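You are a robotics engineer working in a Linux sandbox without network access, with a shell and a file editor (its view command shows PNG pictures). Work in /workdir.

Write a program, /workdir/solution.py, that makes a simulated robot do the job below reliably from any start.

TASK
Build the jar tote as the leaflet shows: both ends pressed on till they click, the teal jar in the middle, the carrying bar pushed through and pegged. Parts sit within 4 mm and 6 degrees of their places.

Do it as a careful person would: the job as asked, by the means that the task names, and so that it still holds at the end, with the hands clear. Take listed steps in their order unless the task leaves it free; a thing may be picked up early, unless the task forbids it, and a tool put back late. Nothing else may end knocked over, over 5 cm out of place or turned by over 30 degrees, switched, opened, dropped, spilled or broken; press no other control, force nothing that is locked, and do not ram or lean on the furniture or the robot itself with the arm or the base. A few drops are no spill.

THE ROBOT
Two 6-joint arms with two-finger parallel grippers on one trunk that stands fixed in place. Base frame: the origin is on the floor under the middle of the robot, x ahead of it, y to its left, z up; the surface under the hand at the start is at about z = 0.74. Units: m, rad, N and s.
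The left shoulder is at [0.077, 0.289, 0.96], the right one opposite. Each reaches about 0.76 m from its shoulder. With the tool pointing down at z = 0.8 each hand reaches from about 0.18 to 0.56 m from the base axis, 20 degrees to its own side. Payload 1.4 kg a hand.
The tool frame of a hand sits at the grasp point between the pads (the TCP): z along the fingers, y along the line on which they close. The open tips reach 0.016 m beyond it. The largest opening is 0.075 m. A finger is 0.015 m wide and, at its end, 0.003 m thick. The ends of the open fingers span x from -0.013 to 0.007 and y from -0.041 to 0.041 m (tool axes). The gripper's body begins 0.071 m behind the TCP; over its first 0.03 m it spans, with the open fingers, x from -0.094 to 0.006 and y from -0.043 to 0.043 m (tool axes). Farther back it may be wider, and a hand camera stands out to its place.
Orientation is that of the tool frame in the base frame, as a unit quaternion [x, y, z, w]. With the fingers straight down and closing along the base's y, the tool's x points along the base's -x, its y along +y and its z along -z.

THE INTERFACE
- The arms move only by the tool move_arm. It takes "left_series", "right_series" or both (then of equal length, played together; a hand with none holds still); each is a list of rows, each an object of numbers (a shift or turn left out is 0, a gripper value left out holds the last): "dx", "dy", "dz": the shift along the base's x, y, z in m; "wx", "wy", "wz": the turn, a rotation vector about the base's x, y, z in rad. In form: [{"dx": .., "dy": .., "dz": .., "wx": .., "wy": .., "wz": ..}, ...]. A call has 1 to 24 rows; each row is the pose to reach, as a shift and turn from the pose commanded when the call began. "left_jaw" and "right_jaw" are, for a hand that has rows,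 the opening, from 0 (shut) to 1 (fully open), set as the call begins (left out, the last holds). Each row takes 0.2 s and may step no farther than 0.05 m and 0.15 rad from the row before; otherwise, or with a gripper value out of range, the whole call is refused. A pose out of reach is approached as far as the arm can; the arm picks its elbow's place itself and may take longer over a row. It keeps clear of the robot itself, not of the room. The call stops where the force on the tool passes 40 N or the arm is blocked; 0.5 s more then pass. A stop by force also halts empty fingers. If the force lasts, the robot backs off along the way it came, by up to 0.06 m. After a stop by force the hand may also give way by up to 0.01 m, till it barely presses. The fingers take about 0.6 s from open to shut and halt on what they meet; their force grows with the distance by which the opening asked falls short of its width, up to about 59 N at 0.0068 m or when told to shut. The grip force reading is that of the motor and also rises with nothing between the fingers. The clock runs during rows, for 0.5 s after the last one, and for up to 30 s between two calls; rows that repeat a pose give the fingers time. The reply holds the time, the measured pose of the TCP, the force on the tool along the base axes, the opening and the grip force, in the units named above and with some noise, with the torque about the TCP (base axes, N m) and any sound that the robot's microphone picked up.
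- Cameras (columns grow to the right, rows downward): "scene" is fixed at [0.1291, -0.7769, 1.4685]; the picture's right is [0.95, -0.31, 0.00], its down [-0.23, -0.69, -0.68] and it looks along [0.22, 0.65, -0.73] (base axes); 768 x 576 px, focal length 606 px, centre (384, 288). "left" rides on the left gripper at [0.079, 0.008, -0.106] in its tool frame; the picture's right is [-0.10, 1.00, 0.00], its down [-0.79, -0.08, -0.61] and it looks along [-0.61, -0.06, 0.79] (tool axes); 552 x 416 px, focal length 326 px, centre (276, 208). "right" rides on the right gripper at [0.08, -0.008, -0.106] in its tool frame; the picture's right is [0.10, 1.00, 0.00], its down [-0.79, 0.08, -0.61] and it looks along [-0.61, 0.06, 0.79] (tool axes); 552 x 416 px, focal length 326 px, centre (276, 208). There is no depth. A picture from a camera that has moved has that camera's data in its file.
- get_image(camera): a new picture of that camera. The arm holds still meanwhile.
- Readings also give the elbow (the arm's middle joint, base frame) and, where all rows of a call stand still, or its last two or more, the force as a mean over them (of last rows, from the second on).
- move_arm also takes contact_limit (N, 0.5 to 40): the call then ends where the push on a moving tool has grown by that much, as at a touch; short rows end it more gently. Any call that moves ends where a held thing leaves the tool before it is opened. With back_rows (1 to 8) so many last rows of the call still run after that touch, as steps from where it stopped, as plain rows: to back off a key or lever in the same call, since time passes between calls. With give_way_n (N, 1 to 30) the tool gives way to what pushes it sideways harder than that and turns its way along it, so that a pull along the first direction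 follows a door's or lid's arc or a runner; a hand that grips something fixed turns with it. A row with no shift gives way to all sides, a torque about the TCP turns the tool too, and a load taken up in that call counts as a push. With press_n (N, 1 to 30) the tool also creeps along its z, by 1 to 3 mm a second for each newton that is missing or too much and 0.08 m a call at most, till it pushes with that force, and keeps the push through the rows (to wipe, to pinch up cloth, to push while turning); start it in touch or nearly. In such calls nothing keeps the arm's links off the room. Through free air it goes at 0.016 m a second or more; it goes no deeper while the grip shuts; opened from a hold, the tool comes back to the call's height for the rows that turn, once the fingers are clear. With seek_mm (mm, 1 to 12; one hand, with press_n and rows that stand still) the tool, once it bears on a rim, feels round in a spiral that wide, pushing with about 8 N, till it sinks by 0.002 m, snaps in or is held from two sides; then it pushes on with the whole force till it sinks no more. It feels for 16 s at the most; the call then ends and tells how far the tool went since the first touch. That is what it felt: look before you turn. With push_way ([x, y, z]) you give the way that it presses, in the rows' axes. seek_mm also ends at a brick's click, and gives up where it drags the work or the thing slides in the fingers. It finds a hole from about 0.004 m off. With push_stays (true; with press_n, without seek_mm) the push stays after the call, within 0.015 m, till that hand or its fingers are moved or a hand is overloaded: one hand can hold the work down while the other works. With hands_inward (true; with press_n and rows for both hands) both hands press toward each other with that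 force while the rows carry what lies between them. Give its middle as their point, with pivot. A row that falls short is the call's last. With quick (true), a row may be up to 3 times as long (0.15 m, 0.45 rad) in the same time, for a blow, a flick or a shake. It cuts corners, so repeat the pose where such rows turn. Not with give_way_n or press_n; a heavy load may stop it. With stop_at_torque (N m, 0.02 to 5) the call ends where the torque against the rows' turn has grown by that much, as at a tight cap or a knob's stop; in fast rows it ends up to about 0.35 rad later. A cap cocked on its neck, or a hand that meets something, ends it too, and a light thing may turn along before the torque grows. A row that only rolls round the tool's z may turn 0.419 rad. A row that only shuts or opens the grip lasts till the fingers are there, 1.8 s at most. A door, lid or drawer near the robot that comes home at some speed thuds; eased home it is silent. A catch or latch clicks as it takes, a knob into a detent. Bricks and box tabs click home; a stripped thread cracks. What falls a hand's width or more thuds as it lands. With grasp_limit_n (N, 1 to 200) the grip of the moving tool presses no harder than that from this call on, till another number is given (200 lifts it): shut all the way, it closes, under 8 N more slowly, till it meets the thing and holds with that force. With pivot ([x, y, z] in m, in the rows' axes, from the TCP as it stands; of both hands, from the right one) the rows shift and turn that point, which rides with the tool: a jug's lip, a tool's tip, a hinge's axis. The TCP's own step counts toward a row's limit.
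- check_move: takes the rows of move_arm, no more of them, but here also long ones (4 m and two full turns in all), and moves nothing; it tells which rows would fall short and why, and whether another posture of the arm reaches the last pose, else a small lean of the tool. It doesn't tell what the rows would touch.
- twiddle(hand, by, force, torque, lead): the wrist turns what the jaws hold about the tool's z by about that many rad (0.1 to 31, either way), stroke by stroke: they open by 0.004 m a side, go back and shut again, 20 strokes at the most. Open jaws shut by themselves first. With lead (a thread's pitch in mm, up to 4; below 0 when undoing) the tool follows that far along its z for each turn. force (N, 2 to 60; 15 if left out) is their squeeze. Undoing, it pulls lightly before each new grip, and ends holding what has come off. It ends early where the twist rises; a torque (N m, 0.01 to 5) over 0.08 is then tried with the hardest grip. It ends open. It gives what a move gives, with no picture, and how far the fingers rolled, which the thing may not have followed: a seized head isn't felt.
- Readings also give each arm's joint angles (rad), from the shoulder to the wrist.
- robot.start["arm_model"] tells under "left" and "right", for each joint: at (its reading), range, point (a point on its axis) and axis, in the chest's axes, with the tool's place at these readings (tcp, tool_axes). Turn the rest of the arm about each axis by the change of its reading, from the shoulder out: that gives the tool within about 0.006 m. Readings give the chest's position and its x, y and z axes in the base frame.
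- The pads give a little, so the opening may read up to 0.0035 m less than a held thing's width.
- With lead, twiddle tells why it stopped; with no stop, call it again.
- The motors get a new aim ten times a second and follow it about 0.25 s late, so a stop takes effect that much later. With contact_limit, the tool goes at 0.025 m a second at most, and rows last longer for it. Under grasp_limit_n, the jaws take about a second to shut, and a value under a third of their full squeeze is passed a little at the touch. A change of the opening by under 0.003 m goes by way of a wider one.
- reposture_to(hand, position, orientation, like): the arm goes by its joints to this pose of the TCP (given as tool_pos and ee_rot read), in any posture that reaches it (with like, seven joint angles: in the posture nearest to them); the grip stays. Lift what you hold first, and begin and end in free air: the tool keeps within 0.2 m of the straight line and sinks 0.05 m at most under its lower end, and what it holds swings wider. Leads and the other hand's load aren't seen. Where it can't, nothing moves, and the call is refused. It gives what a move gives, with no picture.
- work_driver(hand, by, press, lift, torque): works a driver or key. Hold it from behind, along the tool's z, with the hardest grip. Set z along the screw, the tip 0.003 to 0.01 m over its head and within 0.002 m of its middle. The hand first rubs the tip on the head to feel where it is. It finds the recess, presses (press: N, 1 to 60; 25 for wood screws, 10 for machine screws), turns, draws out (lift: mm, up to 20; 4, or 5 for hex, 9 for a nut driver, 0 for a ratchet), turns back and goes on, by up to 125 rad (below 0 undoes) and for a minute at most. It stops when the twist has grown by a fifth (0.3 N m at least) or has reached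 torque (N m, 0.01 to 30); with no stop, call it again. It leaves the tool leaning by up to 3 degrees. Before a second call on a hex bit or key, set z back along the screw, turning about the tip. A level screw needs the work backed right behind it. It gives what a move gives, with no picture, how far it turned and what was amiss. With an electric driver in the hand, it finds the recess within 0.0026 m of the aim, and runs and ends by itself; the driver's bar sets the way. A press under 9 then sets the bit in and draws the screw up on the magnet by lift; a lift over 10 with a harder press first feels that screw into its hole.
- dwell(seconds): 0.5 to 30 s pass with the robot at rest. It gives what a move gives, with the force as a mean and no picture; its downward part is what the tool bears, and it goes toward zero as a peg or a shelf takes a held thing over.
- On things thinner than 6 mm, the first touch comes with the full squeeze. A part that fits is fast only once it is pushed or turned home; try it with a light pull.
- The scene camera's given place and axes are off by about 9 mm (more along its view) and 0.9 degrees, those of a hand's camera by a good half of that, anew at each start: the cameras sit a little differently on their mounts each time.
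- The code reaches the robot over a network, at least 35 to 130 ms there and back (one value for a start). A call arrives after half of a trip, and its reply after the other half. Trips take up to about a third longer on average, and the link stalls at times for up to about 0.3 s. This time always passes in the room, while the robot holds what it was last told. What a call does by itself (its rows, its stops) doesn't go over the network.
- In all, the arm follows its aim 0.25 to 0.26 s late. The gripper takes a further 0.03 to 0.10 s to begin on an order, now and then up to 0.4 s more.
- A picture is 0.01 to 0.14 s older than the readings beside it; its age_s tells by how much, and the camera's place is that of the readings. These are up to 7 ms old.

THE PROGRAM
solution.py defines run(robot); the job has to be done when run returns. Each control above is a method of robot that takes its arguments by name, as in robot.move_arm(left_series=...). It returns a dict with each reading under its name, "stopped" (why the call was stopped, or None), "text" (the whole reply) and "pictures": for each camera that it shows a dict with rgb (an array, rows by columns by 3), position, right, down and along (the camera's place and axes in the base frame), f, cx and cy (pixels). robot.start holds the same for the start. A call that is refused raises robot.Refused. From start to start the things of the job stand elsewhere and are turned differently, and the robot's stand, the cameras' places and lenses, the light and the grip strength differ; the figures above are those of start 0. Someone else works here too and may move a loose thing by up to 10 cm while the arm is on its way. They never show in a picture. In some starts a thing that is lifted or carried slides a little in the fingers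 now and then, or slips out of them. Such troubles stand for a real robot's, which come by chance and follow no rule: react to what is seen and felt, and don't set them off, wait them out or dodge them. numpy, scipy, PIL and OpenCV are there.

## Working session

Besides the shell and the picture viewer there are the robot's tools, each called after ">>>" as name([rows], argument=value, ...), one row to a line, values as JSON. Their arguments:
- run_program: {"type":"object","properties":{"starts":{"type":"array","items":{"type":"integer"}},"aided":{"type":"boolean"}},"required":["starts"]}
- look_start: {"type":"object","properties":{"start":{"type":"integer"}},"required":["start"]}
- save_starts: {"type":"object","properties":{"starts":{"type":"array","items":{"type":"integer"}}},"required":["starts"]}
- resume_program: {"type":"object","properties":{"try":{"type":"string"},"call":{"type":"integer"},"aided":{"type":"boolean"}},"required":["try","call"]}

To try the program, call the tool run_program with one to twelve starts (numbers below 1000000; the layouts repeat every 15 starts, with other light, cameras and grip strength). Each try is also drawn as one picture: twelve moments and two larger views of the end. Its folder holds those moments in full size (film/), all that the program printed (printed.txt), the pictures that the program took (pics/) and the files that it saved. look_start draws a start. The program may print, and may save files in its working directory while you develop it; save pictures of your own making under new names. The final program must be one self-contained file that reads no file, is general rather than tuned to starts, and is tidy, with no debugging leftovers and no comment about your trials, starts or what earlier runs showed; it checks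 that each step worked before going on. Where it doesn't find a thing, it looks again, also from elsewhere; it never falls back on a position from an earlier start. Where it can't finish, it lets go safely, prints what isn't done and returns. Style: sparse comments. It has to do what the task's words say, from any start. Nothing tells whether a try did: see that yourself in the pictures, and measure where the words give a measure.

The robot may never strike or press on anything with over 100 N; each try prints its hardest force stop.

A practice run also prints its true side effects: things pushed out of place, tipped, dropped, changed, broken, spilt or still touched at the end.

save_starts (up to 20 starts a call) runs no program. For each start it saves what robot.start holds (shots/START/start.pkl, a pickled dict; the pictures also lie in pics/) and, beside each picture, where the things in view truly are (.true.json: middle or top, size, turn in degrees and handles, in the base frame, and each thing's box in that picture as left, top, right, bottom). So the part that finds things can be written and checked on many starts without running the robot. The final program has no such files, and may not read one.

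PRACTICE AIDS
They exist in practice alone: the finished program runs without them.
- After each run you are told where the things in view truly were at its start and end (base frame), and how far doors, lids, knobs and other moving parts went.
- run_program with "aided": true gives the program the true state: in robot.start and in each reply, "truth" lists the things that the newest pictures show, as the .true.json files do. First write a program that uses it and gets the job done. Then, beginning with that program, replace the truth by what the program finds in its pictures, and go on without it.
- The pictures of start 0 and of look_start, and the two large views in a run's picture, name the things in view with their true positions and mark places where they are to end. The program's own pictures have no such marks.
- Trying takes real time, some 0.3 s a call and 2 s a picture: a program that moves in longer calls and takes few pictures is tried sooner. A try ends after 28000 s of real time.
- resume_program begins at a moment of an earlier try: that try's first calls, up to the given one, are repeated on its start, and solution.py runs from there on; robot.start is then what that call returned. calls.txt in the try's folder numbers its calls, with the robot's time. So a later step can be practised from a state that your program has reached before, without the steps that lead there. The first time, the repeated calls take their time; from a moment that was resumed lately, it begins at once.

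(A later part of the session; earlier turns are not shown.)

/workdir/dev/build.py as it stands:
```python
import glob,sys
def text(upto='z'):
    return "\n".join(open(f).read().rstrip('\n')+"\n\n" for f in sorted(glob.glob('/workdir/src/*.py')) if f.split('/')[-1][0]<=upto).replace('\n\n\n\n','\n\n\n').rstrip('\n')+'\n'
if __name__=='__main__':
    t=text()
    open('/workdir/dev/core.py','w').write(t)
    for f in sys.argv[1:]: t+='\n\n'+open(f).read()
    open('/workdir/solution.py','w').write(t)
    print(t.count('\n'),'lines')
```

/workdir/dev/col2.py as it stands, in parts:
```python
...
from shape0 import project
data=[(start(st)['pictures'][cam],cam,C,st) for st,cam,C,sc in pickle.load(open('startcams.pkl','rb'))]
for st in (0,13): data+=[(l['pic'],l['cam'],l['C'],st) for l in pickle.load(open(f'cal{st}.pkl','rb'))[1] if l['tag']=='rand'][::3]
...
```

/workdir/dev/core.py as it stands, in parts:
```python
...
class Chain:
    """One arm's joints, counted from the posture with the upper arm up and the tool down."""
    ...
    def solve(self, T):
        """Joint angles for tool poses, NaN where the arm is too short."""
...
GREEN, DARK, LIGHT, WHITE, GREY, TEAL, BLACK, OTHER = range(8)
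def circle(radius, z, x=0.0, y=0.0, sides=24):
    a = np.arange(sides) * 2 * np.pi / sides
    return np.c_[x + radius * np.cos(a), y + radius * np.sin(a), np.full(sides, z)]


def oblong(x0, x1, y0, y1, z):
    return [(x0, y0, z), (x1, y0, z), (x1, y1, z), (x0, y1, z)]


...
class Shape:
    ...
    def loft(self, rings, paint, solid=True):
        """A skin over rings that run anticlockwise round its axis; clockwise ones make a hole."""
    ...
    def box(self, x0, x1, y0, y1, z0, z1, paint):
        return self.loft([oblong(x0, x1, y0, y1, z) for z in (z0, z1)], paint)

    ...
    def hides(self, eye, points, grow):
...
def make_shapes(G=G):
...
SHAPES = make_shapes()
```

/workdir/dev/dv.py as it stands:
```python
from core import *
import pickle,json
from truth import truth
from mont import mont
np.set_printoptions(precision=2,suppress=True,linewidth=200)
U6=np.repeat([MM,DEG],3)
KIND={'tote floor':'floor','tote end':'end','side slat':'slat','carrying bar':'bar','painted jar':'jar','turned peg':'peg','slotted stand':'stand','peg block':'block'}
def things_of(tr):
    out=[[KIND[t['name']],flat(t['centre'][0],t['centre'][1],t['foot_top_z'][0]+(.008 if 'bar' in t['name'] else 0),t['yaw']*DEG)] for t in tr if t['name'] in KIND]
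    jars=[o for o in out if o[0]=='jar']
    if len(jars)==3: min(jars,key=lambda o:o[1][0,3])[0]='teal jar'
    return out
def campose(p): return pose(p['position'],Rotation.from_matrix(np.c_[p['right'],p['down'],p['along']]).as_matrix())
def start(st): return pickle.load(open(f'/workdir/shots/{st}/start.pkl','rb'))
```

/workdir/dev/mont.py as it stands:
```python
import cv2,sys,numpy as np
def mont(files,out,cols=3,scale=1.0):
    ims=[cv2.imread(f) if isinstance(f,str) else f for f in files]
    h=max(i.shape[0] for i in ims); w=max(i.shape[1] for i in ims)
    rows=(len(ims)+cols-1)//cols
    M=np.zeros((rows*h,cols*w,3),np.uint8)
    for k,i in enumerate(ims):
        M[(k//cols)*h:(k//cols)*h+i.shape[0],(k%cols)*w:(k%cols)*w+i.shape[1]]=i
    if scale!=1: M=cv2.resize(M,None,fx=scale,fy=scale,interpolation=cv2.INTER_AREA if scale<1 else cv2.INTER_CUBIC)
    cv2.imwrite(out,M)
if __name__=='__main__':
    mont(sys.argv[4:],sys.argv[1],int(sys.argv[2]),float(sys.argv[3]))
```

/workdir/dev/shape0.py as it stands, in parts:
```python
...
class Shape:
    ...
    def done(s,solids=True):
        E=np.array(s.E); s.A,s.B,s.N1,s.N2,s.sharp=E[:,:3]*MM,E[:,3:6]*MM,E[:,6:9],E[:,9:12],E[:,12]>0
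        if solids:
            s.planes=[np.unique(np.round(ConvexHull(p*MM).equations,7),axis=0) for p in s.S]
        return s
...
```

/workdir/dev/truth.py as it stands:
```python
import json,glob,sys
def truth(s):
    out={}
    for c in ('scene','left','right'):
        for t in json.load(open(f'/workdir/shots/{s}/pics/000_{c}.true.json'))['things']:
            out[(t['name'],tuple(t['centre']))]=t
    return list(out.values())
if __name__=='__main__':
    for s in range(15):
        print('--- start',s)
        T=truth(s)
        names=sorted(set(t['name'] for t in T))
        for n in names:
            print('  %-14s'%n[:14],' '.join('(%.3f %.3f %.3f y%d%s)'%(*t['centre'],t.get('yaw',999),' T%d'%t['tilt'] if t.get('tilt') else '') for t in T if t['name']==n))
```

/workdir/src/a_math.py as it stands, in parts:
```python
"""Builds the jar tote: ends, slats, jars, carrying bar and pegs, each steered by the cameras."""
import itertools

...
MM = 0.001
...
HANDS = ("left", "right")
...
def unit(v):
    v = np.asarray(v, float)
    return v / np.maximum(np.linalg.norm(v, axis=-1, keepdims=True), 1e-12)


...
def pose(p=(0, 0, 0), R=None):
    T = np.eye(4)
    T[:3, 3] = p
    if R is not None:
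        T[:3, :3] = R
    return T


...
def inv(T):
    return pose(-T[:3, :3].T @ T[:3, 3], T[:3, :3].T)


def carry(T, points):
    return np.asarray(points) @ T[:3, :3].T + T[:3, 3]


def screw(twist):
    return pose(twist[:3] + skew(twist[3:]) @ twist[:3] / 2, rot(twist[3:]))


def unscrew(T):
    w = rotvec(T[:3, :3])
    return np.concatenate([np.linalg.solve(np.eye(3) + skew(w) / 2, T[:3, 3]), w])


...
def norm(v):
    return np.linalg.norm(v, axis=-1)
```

View /workdir/dev/m1.png

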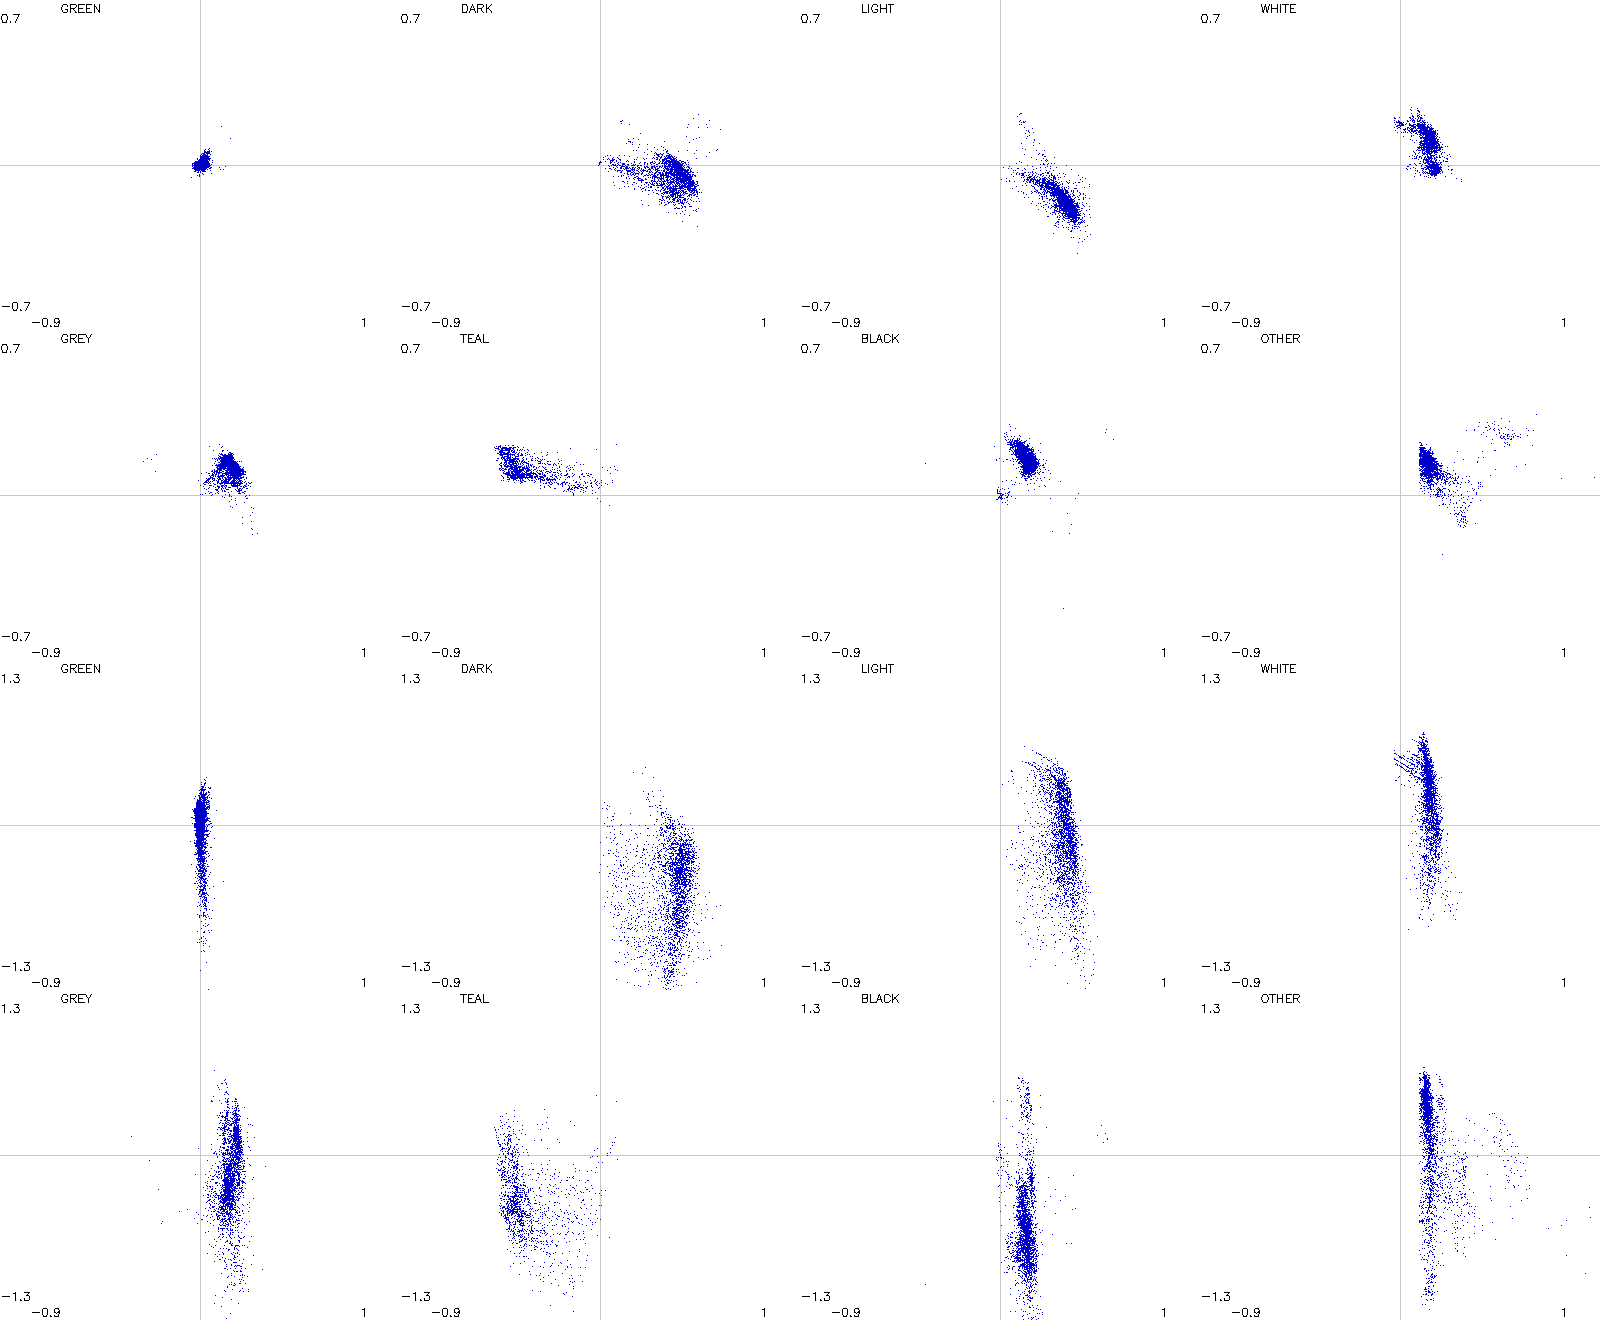

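```bash
cd /workdir; cat > src/d_view.py <<'E'
# ---------------------------------------------------------------- pictures

# Log colours are mixed into a magenta-green tone, a blue-orange tone and a brightness.
TONES = np.array([[1, -1.75, 0.75], [-0.75, -0.25, 1], [0, 1, 0]], np.float32)
# Each paint's tones against the table's, then how far they stray.
PAINTS = np.array([(0, 0, -0.1, 0.07, 0.09, 1.6), (0.37, -0.35, -0.6, 0.11, 0.22, 1.0),
                   (0.2, -0.43, -0.1, 0.09, 0.22, 1.1), (0.22, -0.03, 0.4, 0.12, 0.2, 0.9),
                   (0.24, 0, -0.1, 0.1, 0.17, 0.9), (-0.35, 0.45, -0.4, 0.2, 0.25, 1.2),
                   (0.26, 0.08, -0.9, 0.1, 0.17, 0.8)], np.float32)


def likeness(tones, paint):
    miss = ((tones - PAINTS[paint, :3]) / PAINTS[paint, 3:]) ** 2
    return 1 / (1 + (miss[..., 0] + miss[..., 1] + miss[..., 2]) ** 3)


def camera_pose(picture):
    axes = np.c_[picture["right"], picture["down"], picture["along"]]
    return pose(picture["position"], Rotation.from_matrix(axes).as_matrix())


class Lens:
    """Sees shapes, given in the camera's frame, past the solids and balls that stand in the way."""

    def __init__(self, picture):
        self.f = picture["f"]
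        self.centre = np.array([picture["cx"], picture["cy"]]) - 0.5
        self.size = np.array(picture["rgb"].shape[1::-1])

    def project(self, X):
        return X[..., :2] * (self.f / np.maximum(X[..., 2:], 1e-3)) + self.centre

    def rays(self, u):
        return np.c_[(u - self.centre) / self.f, np.ones(len(u))]

    def frames(self, X, border=4):
        u = self.project(X)
        return (X[..., 2] > 0.03) & (u > border).all(-1) & (u < self.size - 1 - border).all(-1)

    def sees(self, X, blockers):
        solids, balls = blockers
        seen = self.frames(X)
        for shape, T, grow in solids:
            if seen.any():
                back = inv(T)
                seen[seen] = ~shape.hides(back[:3, 3], carry(back, X[seen]), grow)
        if len(balls) and seen.any():
            depth = norm(X[seen])[:, None]
            along = np.clip(X[seen] / depth @ balls[:, :3].T, 0, depth)
            closest = along ** 2 - 2 * along * (X[seen] / depth @ balls[:, :3].T) + norm(balls[:, :3]) ** 2
            seen[seen] = (closest > balls[:, 3] ** 2).all(1)
        return seen

    def outline(self, shape, T, blockers, spacing=3.0):
        """Points along the visible edges, with the way that leads outward in the picture."""
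        sight = inv(T)[:3, 3] - shape.start
        left, right = (sight * shape.left).sum(1) > 0, (sight * shape.right).sum(1) > 0
        a, d = carry(T, shape.start), shape.step @ T[:3, :3].T
        shown = ((left != right) | (shape.sharp & left)) & self.frames(a + d / 2, -30)
        length = np.minimum(norm(self.project(a + d) - self.project(a)), 80) * shown
        count = np.diff(np.floor(np.cumsum(np.r_[0, length]) / spacing)).astype(int)
        edge = np.repeat(np.arange(len(count)), count)
        share = (np.arange(len(edge)) - np.repeat(np.cumsum(count) - count, count) + 0.5) / count[edge]
        points = shape.start[edge] + share[:, None] * shape.step[edge]
        seen = self.sees(carry(T, points), (blockers[0] + [(shape, T, -0.3 * MM)], blockers[1]))
        edge, points = edge[seen], points[seen]
        across = np.cross(a[edge], d[edge])
        outward = (shape.left[edge] + shape.right[edge]) @ T[:3, :3].T
        normal = unit(across[:, :2]) * np.where((across * outward).sum(1) < 0, -1, 1)[:, None]
        return Outline(points, normal, shape.paint[edge], (left != right)[edge], shape.group[edge])

    def slopes(self, outline, T):
        """How far each point moves along its normal, in pixels, for a twist of the shape."""
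        X = carry(T, outline.points)
        way = np.c_[outline.normal, -(outline.normal * X[:, :2]).sum(1) / X[:, 2]] * self.f / X[:, 2:]
        return np.c_[way, np.cross(X, way)]

    def trust(self, outline, T):
        """One over each point's variance; the points of one edge share part of their error."""
        shared = np.hypot(0.15, 0.08 * MM * self.f / carry(T, outline.points)[:, 2])
        crowd = np.bincount(outline.group)[outline.group]
        return np.where(outline.rim, 1, 0.4) / (0.4 ** 2 + crowd * shared ** 2)


Outline = namedtuple("Outline", "points normal paint rim group")
Sighting = namedtuple("Sighting", "pose information support colour count")


class View(Lens):
    def __init__(self, picture, table):
        super().__init__(picture)
        self.rgb = cv2.GaussianBlur(picture["rgb"].astype(np.float32), (0, 0), 0.6)
        self.tones = cv2.transform(cv2.log(self.rgb + 8), TONES)
        sample = self.tones[::4, ::4].reshape(-1, 3)
        for reach in (0.13, 0.06):
            green = (abs(sample[:, :2] - table[:2]) < (reach, 2 * reach)).all(1)
            if green.mean() > 0.04:
                table = np.median(sample[green], 0)
        self.table = table
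        self.tones -= table
        self.covered = np.zeros(self.size[::-1], np.uint8)
        self.maps = {}

    def sample(self, image, u):
        flat_u = u.reshape(len(u), -1, 2).astype(np.float32)
        found = cv2.remap(image, flat_u, None, cv2.INTER_LINEAR, borderMode=cv2.BORDER_REPLICATE)
        return found.reshape(u.shape[:-1] + image.shape[2:])

    def cover(self, solids, balls):
        for shape, T, _ in solids:
            for points, _ in shape.lumps:
                X = carry(T, points)
                if X[:, 2].min() > 0.015:
                    cv2.fillConvexPoly(self.covered, cv2.convexHull(self.project(X).astype(np.int32)), 1)
        for ball in balls[balls[:, 2] > 1.2 * balls[:, 3]]:
            radius = self.f * ball[3] * norm(ball[:3]) / ball[2] ** 2
            cv2.circle(self.covered, tuple(int(c) for c in self.project(ball[:3])), int(radius), 1, -1)
        self.covered = cv2.dilate(self.covered, np.ones((5, 5)))

    def paint_map(self, paint, blur):
        """Half-size map of a paint; what the robot covers, and the frame, count as undecided."""
        if (paint, blur) not in self.maps:
            if blur:
                found = cv2.GaussianBlur(self.paint_map(paint, 0), (0, 0), blur / 2)
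            else:
                found = np.where(self.covered[::2, ::2], np.float32(0.3), likeness(self.tones[::2, ::2], paint))
            found[[0, -1]] = found[:, [0, -1]] = 0.3
            self.maps[paint, blur] = found
        return self.maps[paint, blur]

    def painted(self, u, paints, blur):
        """The mean, for each row of pixel places, of how well they show their paints."""
        total = 0
        for paint in np.unique(paints):
            total = total + self.sample(self.paint_map(paint, blur), u[:, paints == paint] / 2).sum(1)
        return total / len(paints)

    def faces(self, shape, T, blockers, most=250):
        X = carry(T, shape.dots)
        front = np.nonzero((shape.normals @ T[:3, :3].T * X).sum(1) < -0.2 * norm(X))[0]
        front = front[self.frames(X[front])][:most]
        return front[self.sees(X[front], (blockers[0] + [(shape, T, -0.3 * MM)], blockers[1]))]

    def search(self, shape, T, spread, blockers, rng):
        """The pose within the spread that best fills the shape with its paints and no more."""
        root = np.linalg.cholesky(spread + 1e-12 * np.eye(6))
        mean, scatter, first = np.zeros(6), 1.5 * np.eye(6), T
        for blur, tries in ((8, 600), (8, 250), (4, 200), (4, 200), (2, 150), (2, 150), (1, 150)):
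            if blur != 1 and tries != 250:
                outline, faces = self.outline(shape, T, blockers, 5), self.faces(shape, T, blockers, 60)
                rim = rng.permutation(np.nonzero(outline.rim)[0])[:90]
                if len(rim) < 6 or len(faces) < 3:
                    return T
                X = carry(first, np.r_[outline.points[rim], shape.dots[faces]])
                normal, paints = outline.normal[rim], outline.paint[rim]
            draws = mean + rng.standard_normal((tries, 6)) @ np.linalg.cholesky(scatter).T
            v, w = np.hsplit(draws @ root.T, 2)
            u = self.project(X @ Rotation.from_rotvec(w).as_matrix().transpose(0, 2, 1)
                             + (v + np.cross(w, v) / 2)[:, None])
            edge, off = u[:, :len(rim)], (1 + 0.6 * blur) * normal
            score = (self.painted(u[:, len(rim):], shape.dot_paint[faces], blur) - 0.002 * (draws ** 2).sum(1)
                     + self.painted(edge - off, paints, blur) - 1.5 * self.painted(edge + off, paints, blur))
            best = draws[np.argsort(-score)[:16]]
            mean, scatter = best[:6].mean(0), 1.3 * np.cov(best.T) + 0.15 * scatter
            T = screw(root @ mean) @ first
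        return T

    def edges(self, u, outline, reach):
        """The three likeliest edges along each point's normal: their offsets and weights."""
        offsets = np.arange(-reach - 2, reach + 2.1, 0.5)
        line = u[:, None] + offsets[:, None] * outline.normal[:, None]
        aside = outline.normal[:, None, ::-1] * (1, -1)
        profile = sum(self.sample(self.rgb, line + k * aside) for k in (-1, 0, 1)) / 3
        slope = norm(profile[:, 5:-3] - profile[:, 3:-5])
        contrast = slope / (profile[:, 4:-4].mean(2) + 40)
        alike = likeness(self.sample(self.tones, line), outline.paint[:, None])
        inner, outer = alike[:, :-8], alike[:, 8:]
        fitting = np.where(outline.rim[:, None], inner * (1 - 0.5 * outer), inner * outer)
        weight = np.clip((contrast - 0.015) / 0.06, 0, 1) * (0.25 + 0.75 * fitting)
        before, peak, after = slope[:, :-2], slope[:, 1:-1], slope[:, 2:]
        weight = weight[:, 1:-1] * (peak > before) * (peak >= after)
        exact = offsets[5:-5] + 0.25 * (before - after) / np.minimum(before - 2 * peak + after, -1e-6)
        best = np.argsort(-weight, 1)[:, :3]
        return np.take_along_axis(exact, best, 1), np.take_along_axis(weight, best, 1)

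    def align(self, shape, T, expected, spread, blockers):
        """Lays the shape's edges on the picture's, starting from T."""
        for reach, widths in ((5, (2.5, 2, 1.5, 1.2, 1)), (2.5, (0.9, 0.7, 0.7, 0.6))):
            outline = self.outline(shape, T, blockers)
            if outline.rim.sum() < 8:
                return Sighting(T, np.zeros((6, 6)), 0, 0, 0)
            u, trust = self.project(carry(T, outline.points)), self.trust(outline, T)
            offsets, weights = self.edges(u, outline, reach)
            for width in widths:
                misses = offsets - ((self.project(carry(T, outline.points)) - u) * outline.normal).sum(1)[:, None]
                odds = weights * np.exp(-0.5 * (misses / width) ** 2)
                share = odds / (odds.sum(1, keepdims=True) + 0.12)
                slopes = self.slopes(outline, T)
                information = slopes.T * (trust * share.sum(1)) @ slopes
                pull = slopes.T @ (trust * (share * misses).sum(1))
                step = np.linalg.solve(np.eye(6) + spread @ information, spread @ pull - unscrew(T @ inv(expected)))
                T = screw(step) @ T
        faces = self.faces(shape, T, blockers)
        colour = 0.5
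        if len(faces):
            tones = self.sample(self.tones, self.project(carry(T, shape.dots[faces])))
            colour = likeness(tones, shape.dot_paint[faces]).mean()
        return Sighting(T, information, share.sum(1)[outline.rim].mean() / 0.85, colour, outline.rim.sum())

    def find(self, shape, expected, spread, blockers, rng, widely=False):
        outline = self.outline(shape, expected, blockers, 8)
        if outline.rim.sum() < 4:
            return Sighting(expected, np.zeros((6, 6)), 0, 0, 0)
        slopes = self.slopes(outline, expected)
        found = self.align(shape, expected, expected, spread, blockers)
        if widely or np.mean((slopes @ spread * slopes).sum(1)) > 2 ** 2:
            other = self.align(shape, self.search(shape, expected, spread, blockers, rng), expected, spread, blockers)
            if other.support + other.colour > found.support + found.colour and other.count > 0.5 * found.count:
                found = other
        return found
E
sed -i 's/^import itertools$/import itertools\nfrom collections import namedtuple/' src/a_math.py; export OMP_NUM_THREADS=1 OPENBLAS_NUM_THREADS=1; python dev/build.py; cd dev; cat >> dv.py <<'E'
TABLE0=np.array([-.25,-.23,4.86],np.float32)
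NOB=np.zeros((0,4))
def draw(rgb,view,items,s=2,flip=True,gamma=.8):
    im=cv2.resize((255*(rgb[:,:,::-1]/255.)**gamma).astype(np.uint8),None,fx=s,fy=s,interpolation=cv2.INTER_CUBIC)
    for shape,T,bl,col in items:
        o=view.outline(shape,T,bl,4 if s<2 else 3)
        for u in view.project(carry(T,o.points)): cv2.circle(im,tuple(np.round(((u+.5)*s-.5)*16).astype(int)),10,col,-1,cv2.LINE_AA,4)
    return im[::-1,::-1].copy() if flip else im
E
cat > fing.py <<'E'
from dv import *
import time
rng=np.random.default_rng(0)
def pair(G,w):
    S=make_shapes(G) if G is not None else SHAPES
data=[]
for st in range(15):
    d=start(st)
    for h in HANDS:
        c=Chain(d,h); data.append(dict(key=(st,h),p=d['pictures'][h],w=d[h+'_grip_width'],M=inv(c.first)@camera_pose(d['pictures'][h])))
for st in (0,13):
    for l in pickle.load(open(f'../runs/005_start{st}/log.pkl','rb')):
        if l['tag']=='jaw' and l['state'][l['cam']+'_grip_width']>.005:
            data.append(dict(key=(st,l['cam']),p=l['pic'],w=l['state'][l['cam']+'_grip_width'],M=[x for x in data if x['key']==(st,l['cam'])][0]['M']))
def fingers(G,w):
    g=type('g',(),G); s=Shape()
    sec=[(g.n2b,g.n2f,g.n2i,g.n2o,g.n2z),(g.n1b,g.n1f,g.n1i,g.n1o,g.n1z),(g.n0b,g.n0f,g.n0i,g.n0o,16)]; h=w*500
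    s.loft([oblong(a,b,c+h,d+h,z) for a,b,c,d,z in sec],BLACK).loft([oblong(a,b,-d-h,-c-h,z) for a,b,c,d,z in sec],BLACK)
    return s.done(.006)
palm=Shape().box(-94,7,-64,64,-90,-47,BLACK).done(.02)
if __name__=='__main__':
    ims=[]
    for x in data[:4]+data[30:32]:
        v=View(x['p'],TABLE0); sh=fingers(G,x['w']); T=inv(x['M']); sp=np.diag(np.array([4,4,4,.5,.5,.5])*U6)**2
        t=time.time(); bl=([(palm,T,0)],NOB); f=v.find(sh,T,sp,bl,rng); print(x['key'],unscrew(f.pose@inv(T))/U6,f[2:],time.time()-t)
        ims.append(draw(x['p']['rgb'],v,[(sh,f.pose,bl,(0,255,255))],1.6)[:440])
    mont(ims,'m1.png',2)
E
python fing.py
```

```text
563 lines
(0, 'left') [ 3.93 -0.06 -2.25  0.12  0.34  0.48] (np.float64(0.9233064162302099), np.float32(0.9405168), np.int64(208)) 0.04390549659729004
(0, 'right') [-2.45  0.63  1.16  0.62  0.18 -0.27] (np.float64(0.9375127731281696), np.float32(0.9075385), np.int64(190)) 0.0620577335357666
(1, 'left') [ 0.4  -2.35  1.89  0.23  0.34 -0.12] (np.float64(0.9034231255468087), np.float32(0.8972785), np.int64(205)) 0.0508885383605957
(1, 'right') [ 3.44  8.79 -0.71 -0.23  0.02 -0.38] (np.float64(0.9428829893248204), np.float32(0.7543518), np.int64(150)) 0.042487382888793945
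(0, 'right') [-1.97  1.3   3.09  0.88  0.   -0.11] (np.float64(0.8097252781333045), np.float32(0.9432399), np.int64(175)) 0.051262617111206055
(0, 'right') [-2.05  0.91  4.42  0.85 -0.01 -0.38] (np.float64(0.8257758630614802), np.float32(0.9259095), np.int64(180)) 0.05030679702758789
```

View /workdir/dev/m1.png

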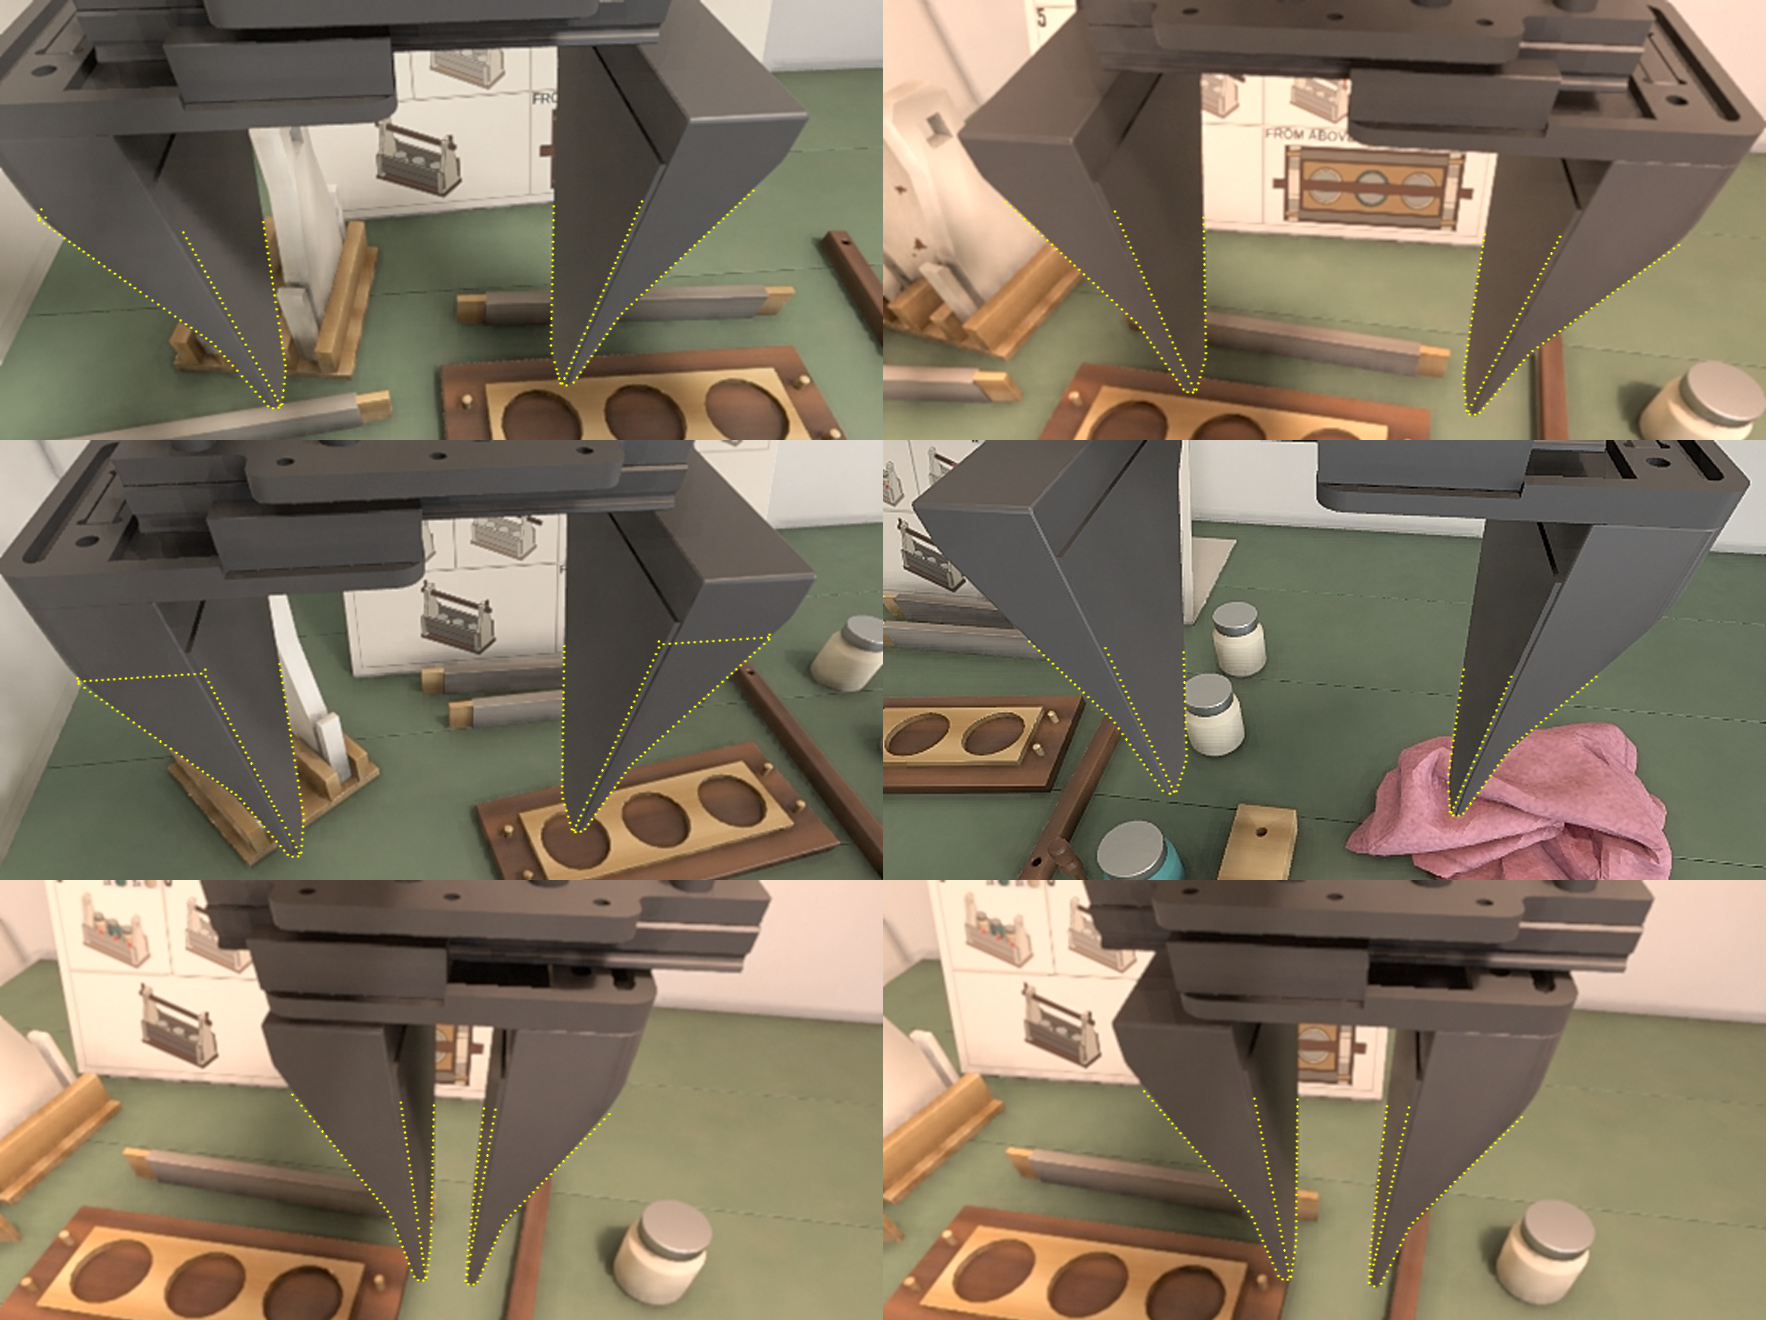

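```bash
cd /workdir/dev; export OMP_NUM_THREADS=1 OPENBLAS_NUM_THREADS=1 MALLOC_MMAP_THRESHOLD_=1000000000 MALLOC_TRIM_THRESHOLD_=2000000000; cat >> dv.py <<'E'
def ba_terms(v,shape,T,bl,dE,reach=2.5,width=.7):
    "slopes wrt pose and wrt shape parameters (dE: list of edge-array derivatives), misses, weights"
    o=v.outline(shape,T,bl)
    if len(o.points)<8: return None
    u=v.project(carry(T,o.points)); off,w=v.edges(u,o,reach)
    odds=w*np.exp(-.5*(off/width)**2); share=odds/(odds.sum(1,keepdims=True)+.12); W=share.sum(1)
    miss=(share*off).sum(1)/np.maximum(W,1e-9); S=v.slopes(o,T)
    E=np.array(shape.edges)[o.group]; t=(norm(o.points-E[:,:3])/norm(E[:,3:6]-E[:,:3]))[:,None]
    D=np.array([(((d[o.group,:3]*(1-t)+d[o.group,3:6]*t)@T[:3,:3].T)*S[:,:3]).sum(1) for d in dE]).T.reshape(len(u),-1)
    return S,D,miss,W*v.trust(o,T),o
E
cat > fing2.py <<'E'
from fing import *
names=[k for k in G if k[0]=='n' and k[1].isdigit() and k not in('n2z','n2i')]; G1=dict(G); G0=dict(G)
sp=np.diag(np.array([3,3,3,.35,.35,.35])*U6)**2
for x in data:
    x['v']=View(x['p'],TABLE0); x['v'].maps={}
Z={}
for x in data[:30]:
    T=inv(x['M']); Z[x['key']]=x['v'].find(fingers(G1,x['w']),T,sp*2,([],NOB),rng).pose; x['v'].maps={}
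keys=list(Z); n=len(names)
_done=Shape.done
def raw(G,w):
    Shape.done=lambda s,*a:s; E=np.array(fingers(G,w).edges)[:,:6]; Shape.done=_done; return E
for it in range(10):
    H=np.zeros((n+6*len(keys),)*2); b=np.zeros(len(H)); tot=[]
    H[:n,:n]+=np.eye(n)/3**2; b[:n]+=np.array([G0[k]-G1[k] for k in names])/9
    for x in data:
        T=Z[x['key']]; E=raw(G1,x['w']); dE=[raw({**G1,k:G1[k]+1},x['w'])-E for k in names]
        S,D,m,w,o=ba_terms(x['v'],fingers(G1,x['w']),T,([(palm,T,0.002)],NOB),dE,3.5,1.5 if it<4 else .8); w=w*o.rim*(1 if x['w']>.07 else 2)
        i=n+6*keys.index(x['key']); idx=np.r_[:n,i:i+6]; A=np.c_[D,S]
        H[np.ix_(idx,idx)]+=A.T*w@A; b[idx]+=A.T@(w*m); tot.append(np.sqrt((w*m*m).sum()/w.sum()))
    for x in data[:30]:
        i=n+6*keys.index(x['key']); H[i:i+6,i:i+6]+=np.linalg.inv(sp); b[i:i+6]-=np.linalg.solve(sp,unscrew(Z[x['key']]@x['M']))
    d=np.linalg.solve(H,b)
    for k,e in zip(names,d): G1[k]+=e
    for j,k in enumerate(keys): Z[k]=screw(d[n+6*j:n+6*j+6])@Z[k]
    print(it,np.mean(tot[:30]),np.mean(tot[30:]),{k:round(float(G1[k]),1) for k in names})
print(np.sqrt(np.diag(np.linalg.inv(H))[:n]))
E=np.array([unscrew(Z[x['key']]@x['M'])/U6 for x in data[:30]]); print(E[::2].mean(0),E[1::2].mean(0),E.std(0))
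print(np.array([x['M'][:3,3]*1000 for x in data[:30]])[::2].std(0),[x['p']['f'] for x in data[:30]])
for k in ((0,'right'),(0,'left'),(13,'right'),(13,'left')): print(k,-unscrew(Z[k]@[x for x in data if x['key']==k][0]['M'])/U6)
E
python fing2.py; python cal.py 2>&1 | grep -A0 "+base\|mount"
```

```text
0 0.49575835198680007 0.6944321887975283 {'n0f': 7.2, 'n0b': -5.5, 'n0i': 0.1, 'n0o': 2.8, 'n1z': -12.2, 'n1f': 7.6, 'n1b': -29.4, 'n1i': 0.9, 'n1o': 7.7, 'n2f': 7.5, 'n2b': -60.2, 'n2o': 22.8}
1 0.3629750029569586 0.4085943733902314 {'n0f': 7.1, 'n0b': -5.6, 'n0i': 0.1, 'n0o': 2.8, 'n1z': -11.5, 'n1f': 7.4, 'n1b': -28.4, 'n1i': 0.7, 'n1o': 7.6, 'n2f': 7.5, 'n2b': -59.3, 'n2o': 22.7}
2 0.35252159952083445 0.3970846733016523 {'n0f': 7.0, 'n0b': -5.7, 'n0i': 0.1, 'n0o': 2.8, 'n1z': -11.2, 'n1f': 7.3, 'n1b': -28.0, 'n1i': 0.7, 'n1o': 7.5, 'n2f': 7.5, 'n2b': -58.7, 'n2o': 22.6}
3 0.35236245072596695 0.3994602112145127 {'n0f': 7.0, 'n0b': -5.7, 'n0i': 0.1, 'n0o': 2.8, 'n1z': -11.0, 'n1f': 7.3, 'n1b': -27.9, 'n1i': 0.7, 'n1o': 7.5, 'n2f': 7.5, 'n2b': -58.7, 'n2o': 22.6}
4 0.3281518412408013 0.37462208016851894 {'n0f': 7.1, 'n0b': -5.5, 'n0i': 0.1, 'n0o': 2.8, 'n1z': -10.8, 'n1f': 7.2, 'n1b': -27.8, 'n1i': 0.7, 'n1o': 7.5, 'n2f': 7.5, 'n2b': -58.8, 'n2o': 22.7}
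5 0.319595903341339 0.3686252887492768 {'n0f': 7.1, 'n0b': -5.5, 'n0i': 0.1, 'n0o': 2.8, 'n1z': -10.8, 'n1f': 7.2, 'n1b': -27.9, 'n1i': 0.7, 'n1o': 7.5, 'n2f': 7.4, 'n2b': -58.7, 'n2o': 22.7}
6 0.3202656219439068 0.3704036517782595 {'n0f': 7.1, 'n0b': -5.5, 'n0i': 0.1, 'n0o': 2.8, 'n1z': -10.8, 'n1f': 7.2, 'n1b': -27.9, 'n1i': 0.7, 'n1o': 7.5, 'n2f': 7.4, 'n2b': -58.7, 'n2o': 22.7}
7 0.3207070468175407 0.3675739121781778 {'n0f': 7.1, 'n0b': -5.5, 'n0i': 0.1, 'n0o': 2.8, 'n1z': -10.8, 'n1f': 7.2, 'n1b': -27.9, 'n1i': 0.7, 'n1o': 7.5, 'n2f': 7.4, 'n2b': -58.7, 'n2o': 22.7}
8 0.3210469442939328 0.37142661340473787 {'n0f': 7.1, 'n0b': -5.5, 'n0i': 0.1, 'n0o': 2.8, 'n1z': -10.8, 'n1f': 7.2, 'n1b': -27.9, 'n1i': 0.7, 'n1o': 7.5, 'n2f': 7.4, 'n2b': -59.0, 'n2o': 22.7}
9 0.3237049320741587 0.3727391390743241 {'n0f': 7.1, 'n0b': -5.5, 'n0i': 0.1, 'n0o': 2.8, 'n1z': -10.8, 'n1f': 7.2, 'n1b': -27.9, 'n1i': 0.7, 'n1o': 7.5, 'n2f': 7.4, 'n2b': -58.5, 'n2o': 22.8}
[0.52 0.53 0.02 0.04 0.22 0.52 0.56 0.03 0.06 0.53 1.7  0.17]
[ 0.25 -0.6  -1.79 -0.01  0.02  0.11] [-0.15  3.26 -3.44 -0.02  0.   -0.12] [2.92 4.65 5.2  0.18 0.2  0.35]
[0.92 0.29 0.61] [325.5, 325.5, 325.5, 325.5, 325.5, 325.5, 325.5, 325.5, 325.5, 325.5, 325.5, 325.5, 325.5, 325.5, 325.5, 325.5, 325.5, 325.5, 325.5, 325.5, 325.5, 325.5, 325.5, 325.5, 325.5, 325.5, 325.5, 325.5, 325.5, 325.5]
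(0, 'right') [ 2.12 -0.63 -1.83 -0.41 -0.04  0.19]
(0, 'left') [-4.7   0.28  2.27  0.21 -0.09 -0.58]
(13, 'right') [-2.3   0.15  2.44  0.18  0.55  0.38]
(13, 'left') [-4.22 -8.03 11.03 -0.01  0.22 -0.05]
0 right mount [  78.42   -7.78 -107.59] [0.32 0.52 0.24 0.05 0.04 0.05]
--
  +base cost 41 [-0.53 -0.66  1.55 -1.96  0.4  -2.98] [ 0.    0.05 -0.08  0.22 -0.02  0.  ] [ 1.66  2.39 -3.61 -0.46  0.07 -0.08] [ 1.6  -0.26 -2.27 -0.15 -0.51  0.55] 
--
0 left mount [  79.66    7.44 -106.06] [0.26 0.2  0.16 0.05 0.05 0.05]
--
  +base cost 57 [-1.61 -0.03  0.69  0.71 -0.37  0.91] [-0.    0.05  0.12  0.45  0.72  0.  ] [-3.73  1.58  0.72  0.13 -0.5  -0.2 ] [19.2   5.21 -1.21  0.27 -1.02 -1.29] 
--
13 right mount [  79.73   -7.33 -107.3 ] [0.35 0.3  0.19 0.06 0.06 0.05]
--
  +base cost 50 [-0.54 -0.56  0.37 -3.36 -0.48  0.43] [-0.    0.06  0.11  0.16  0.37 -0.  ] [-1.5   2.41  0.08  0.21  0.49  0.47] [ 0.3  -0.46 -1.62 -0.07 -0.66  0.05] 
--
13 left mount [  79.6     7.96 -106.08] [0.22 0.17 0.14 0.07 0.07 0.05]
--
  +base cost 56 [ 0.3  -0.49  1.26 -4.4   0.25 -0.29] [ 0.    0.09 -0.14  0.48  1.08  0.  ] [-2.36 -6.22 10.13 -0.08 -0.06  0.05] [-0.86 -0.37  0.19  0.14 -0.84  0.26] 
```

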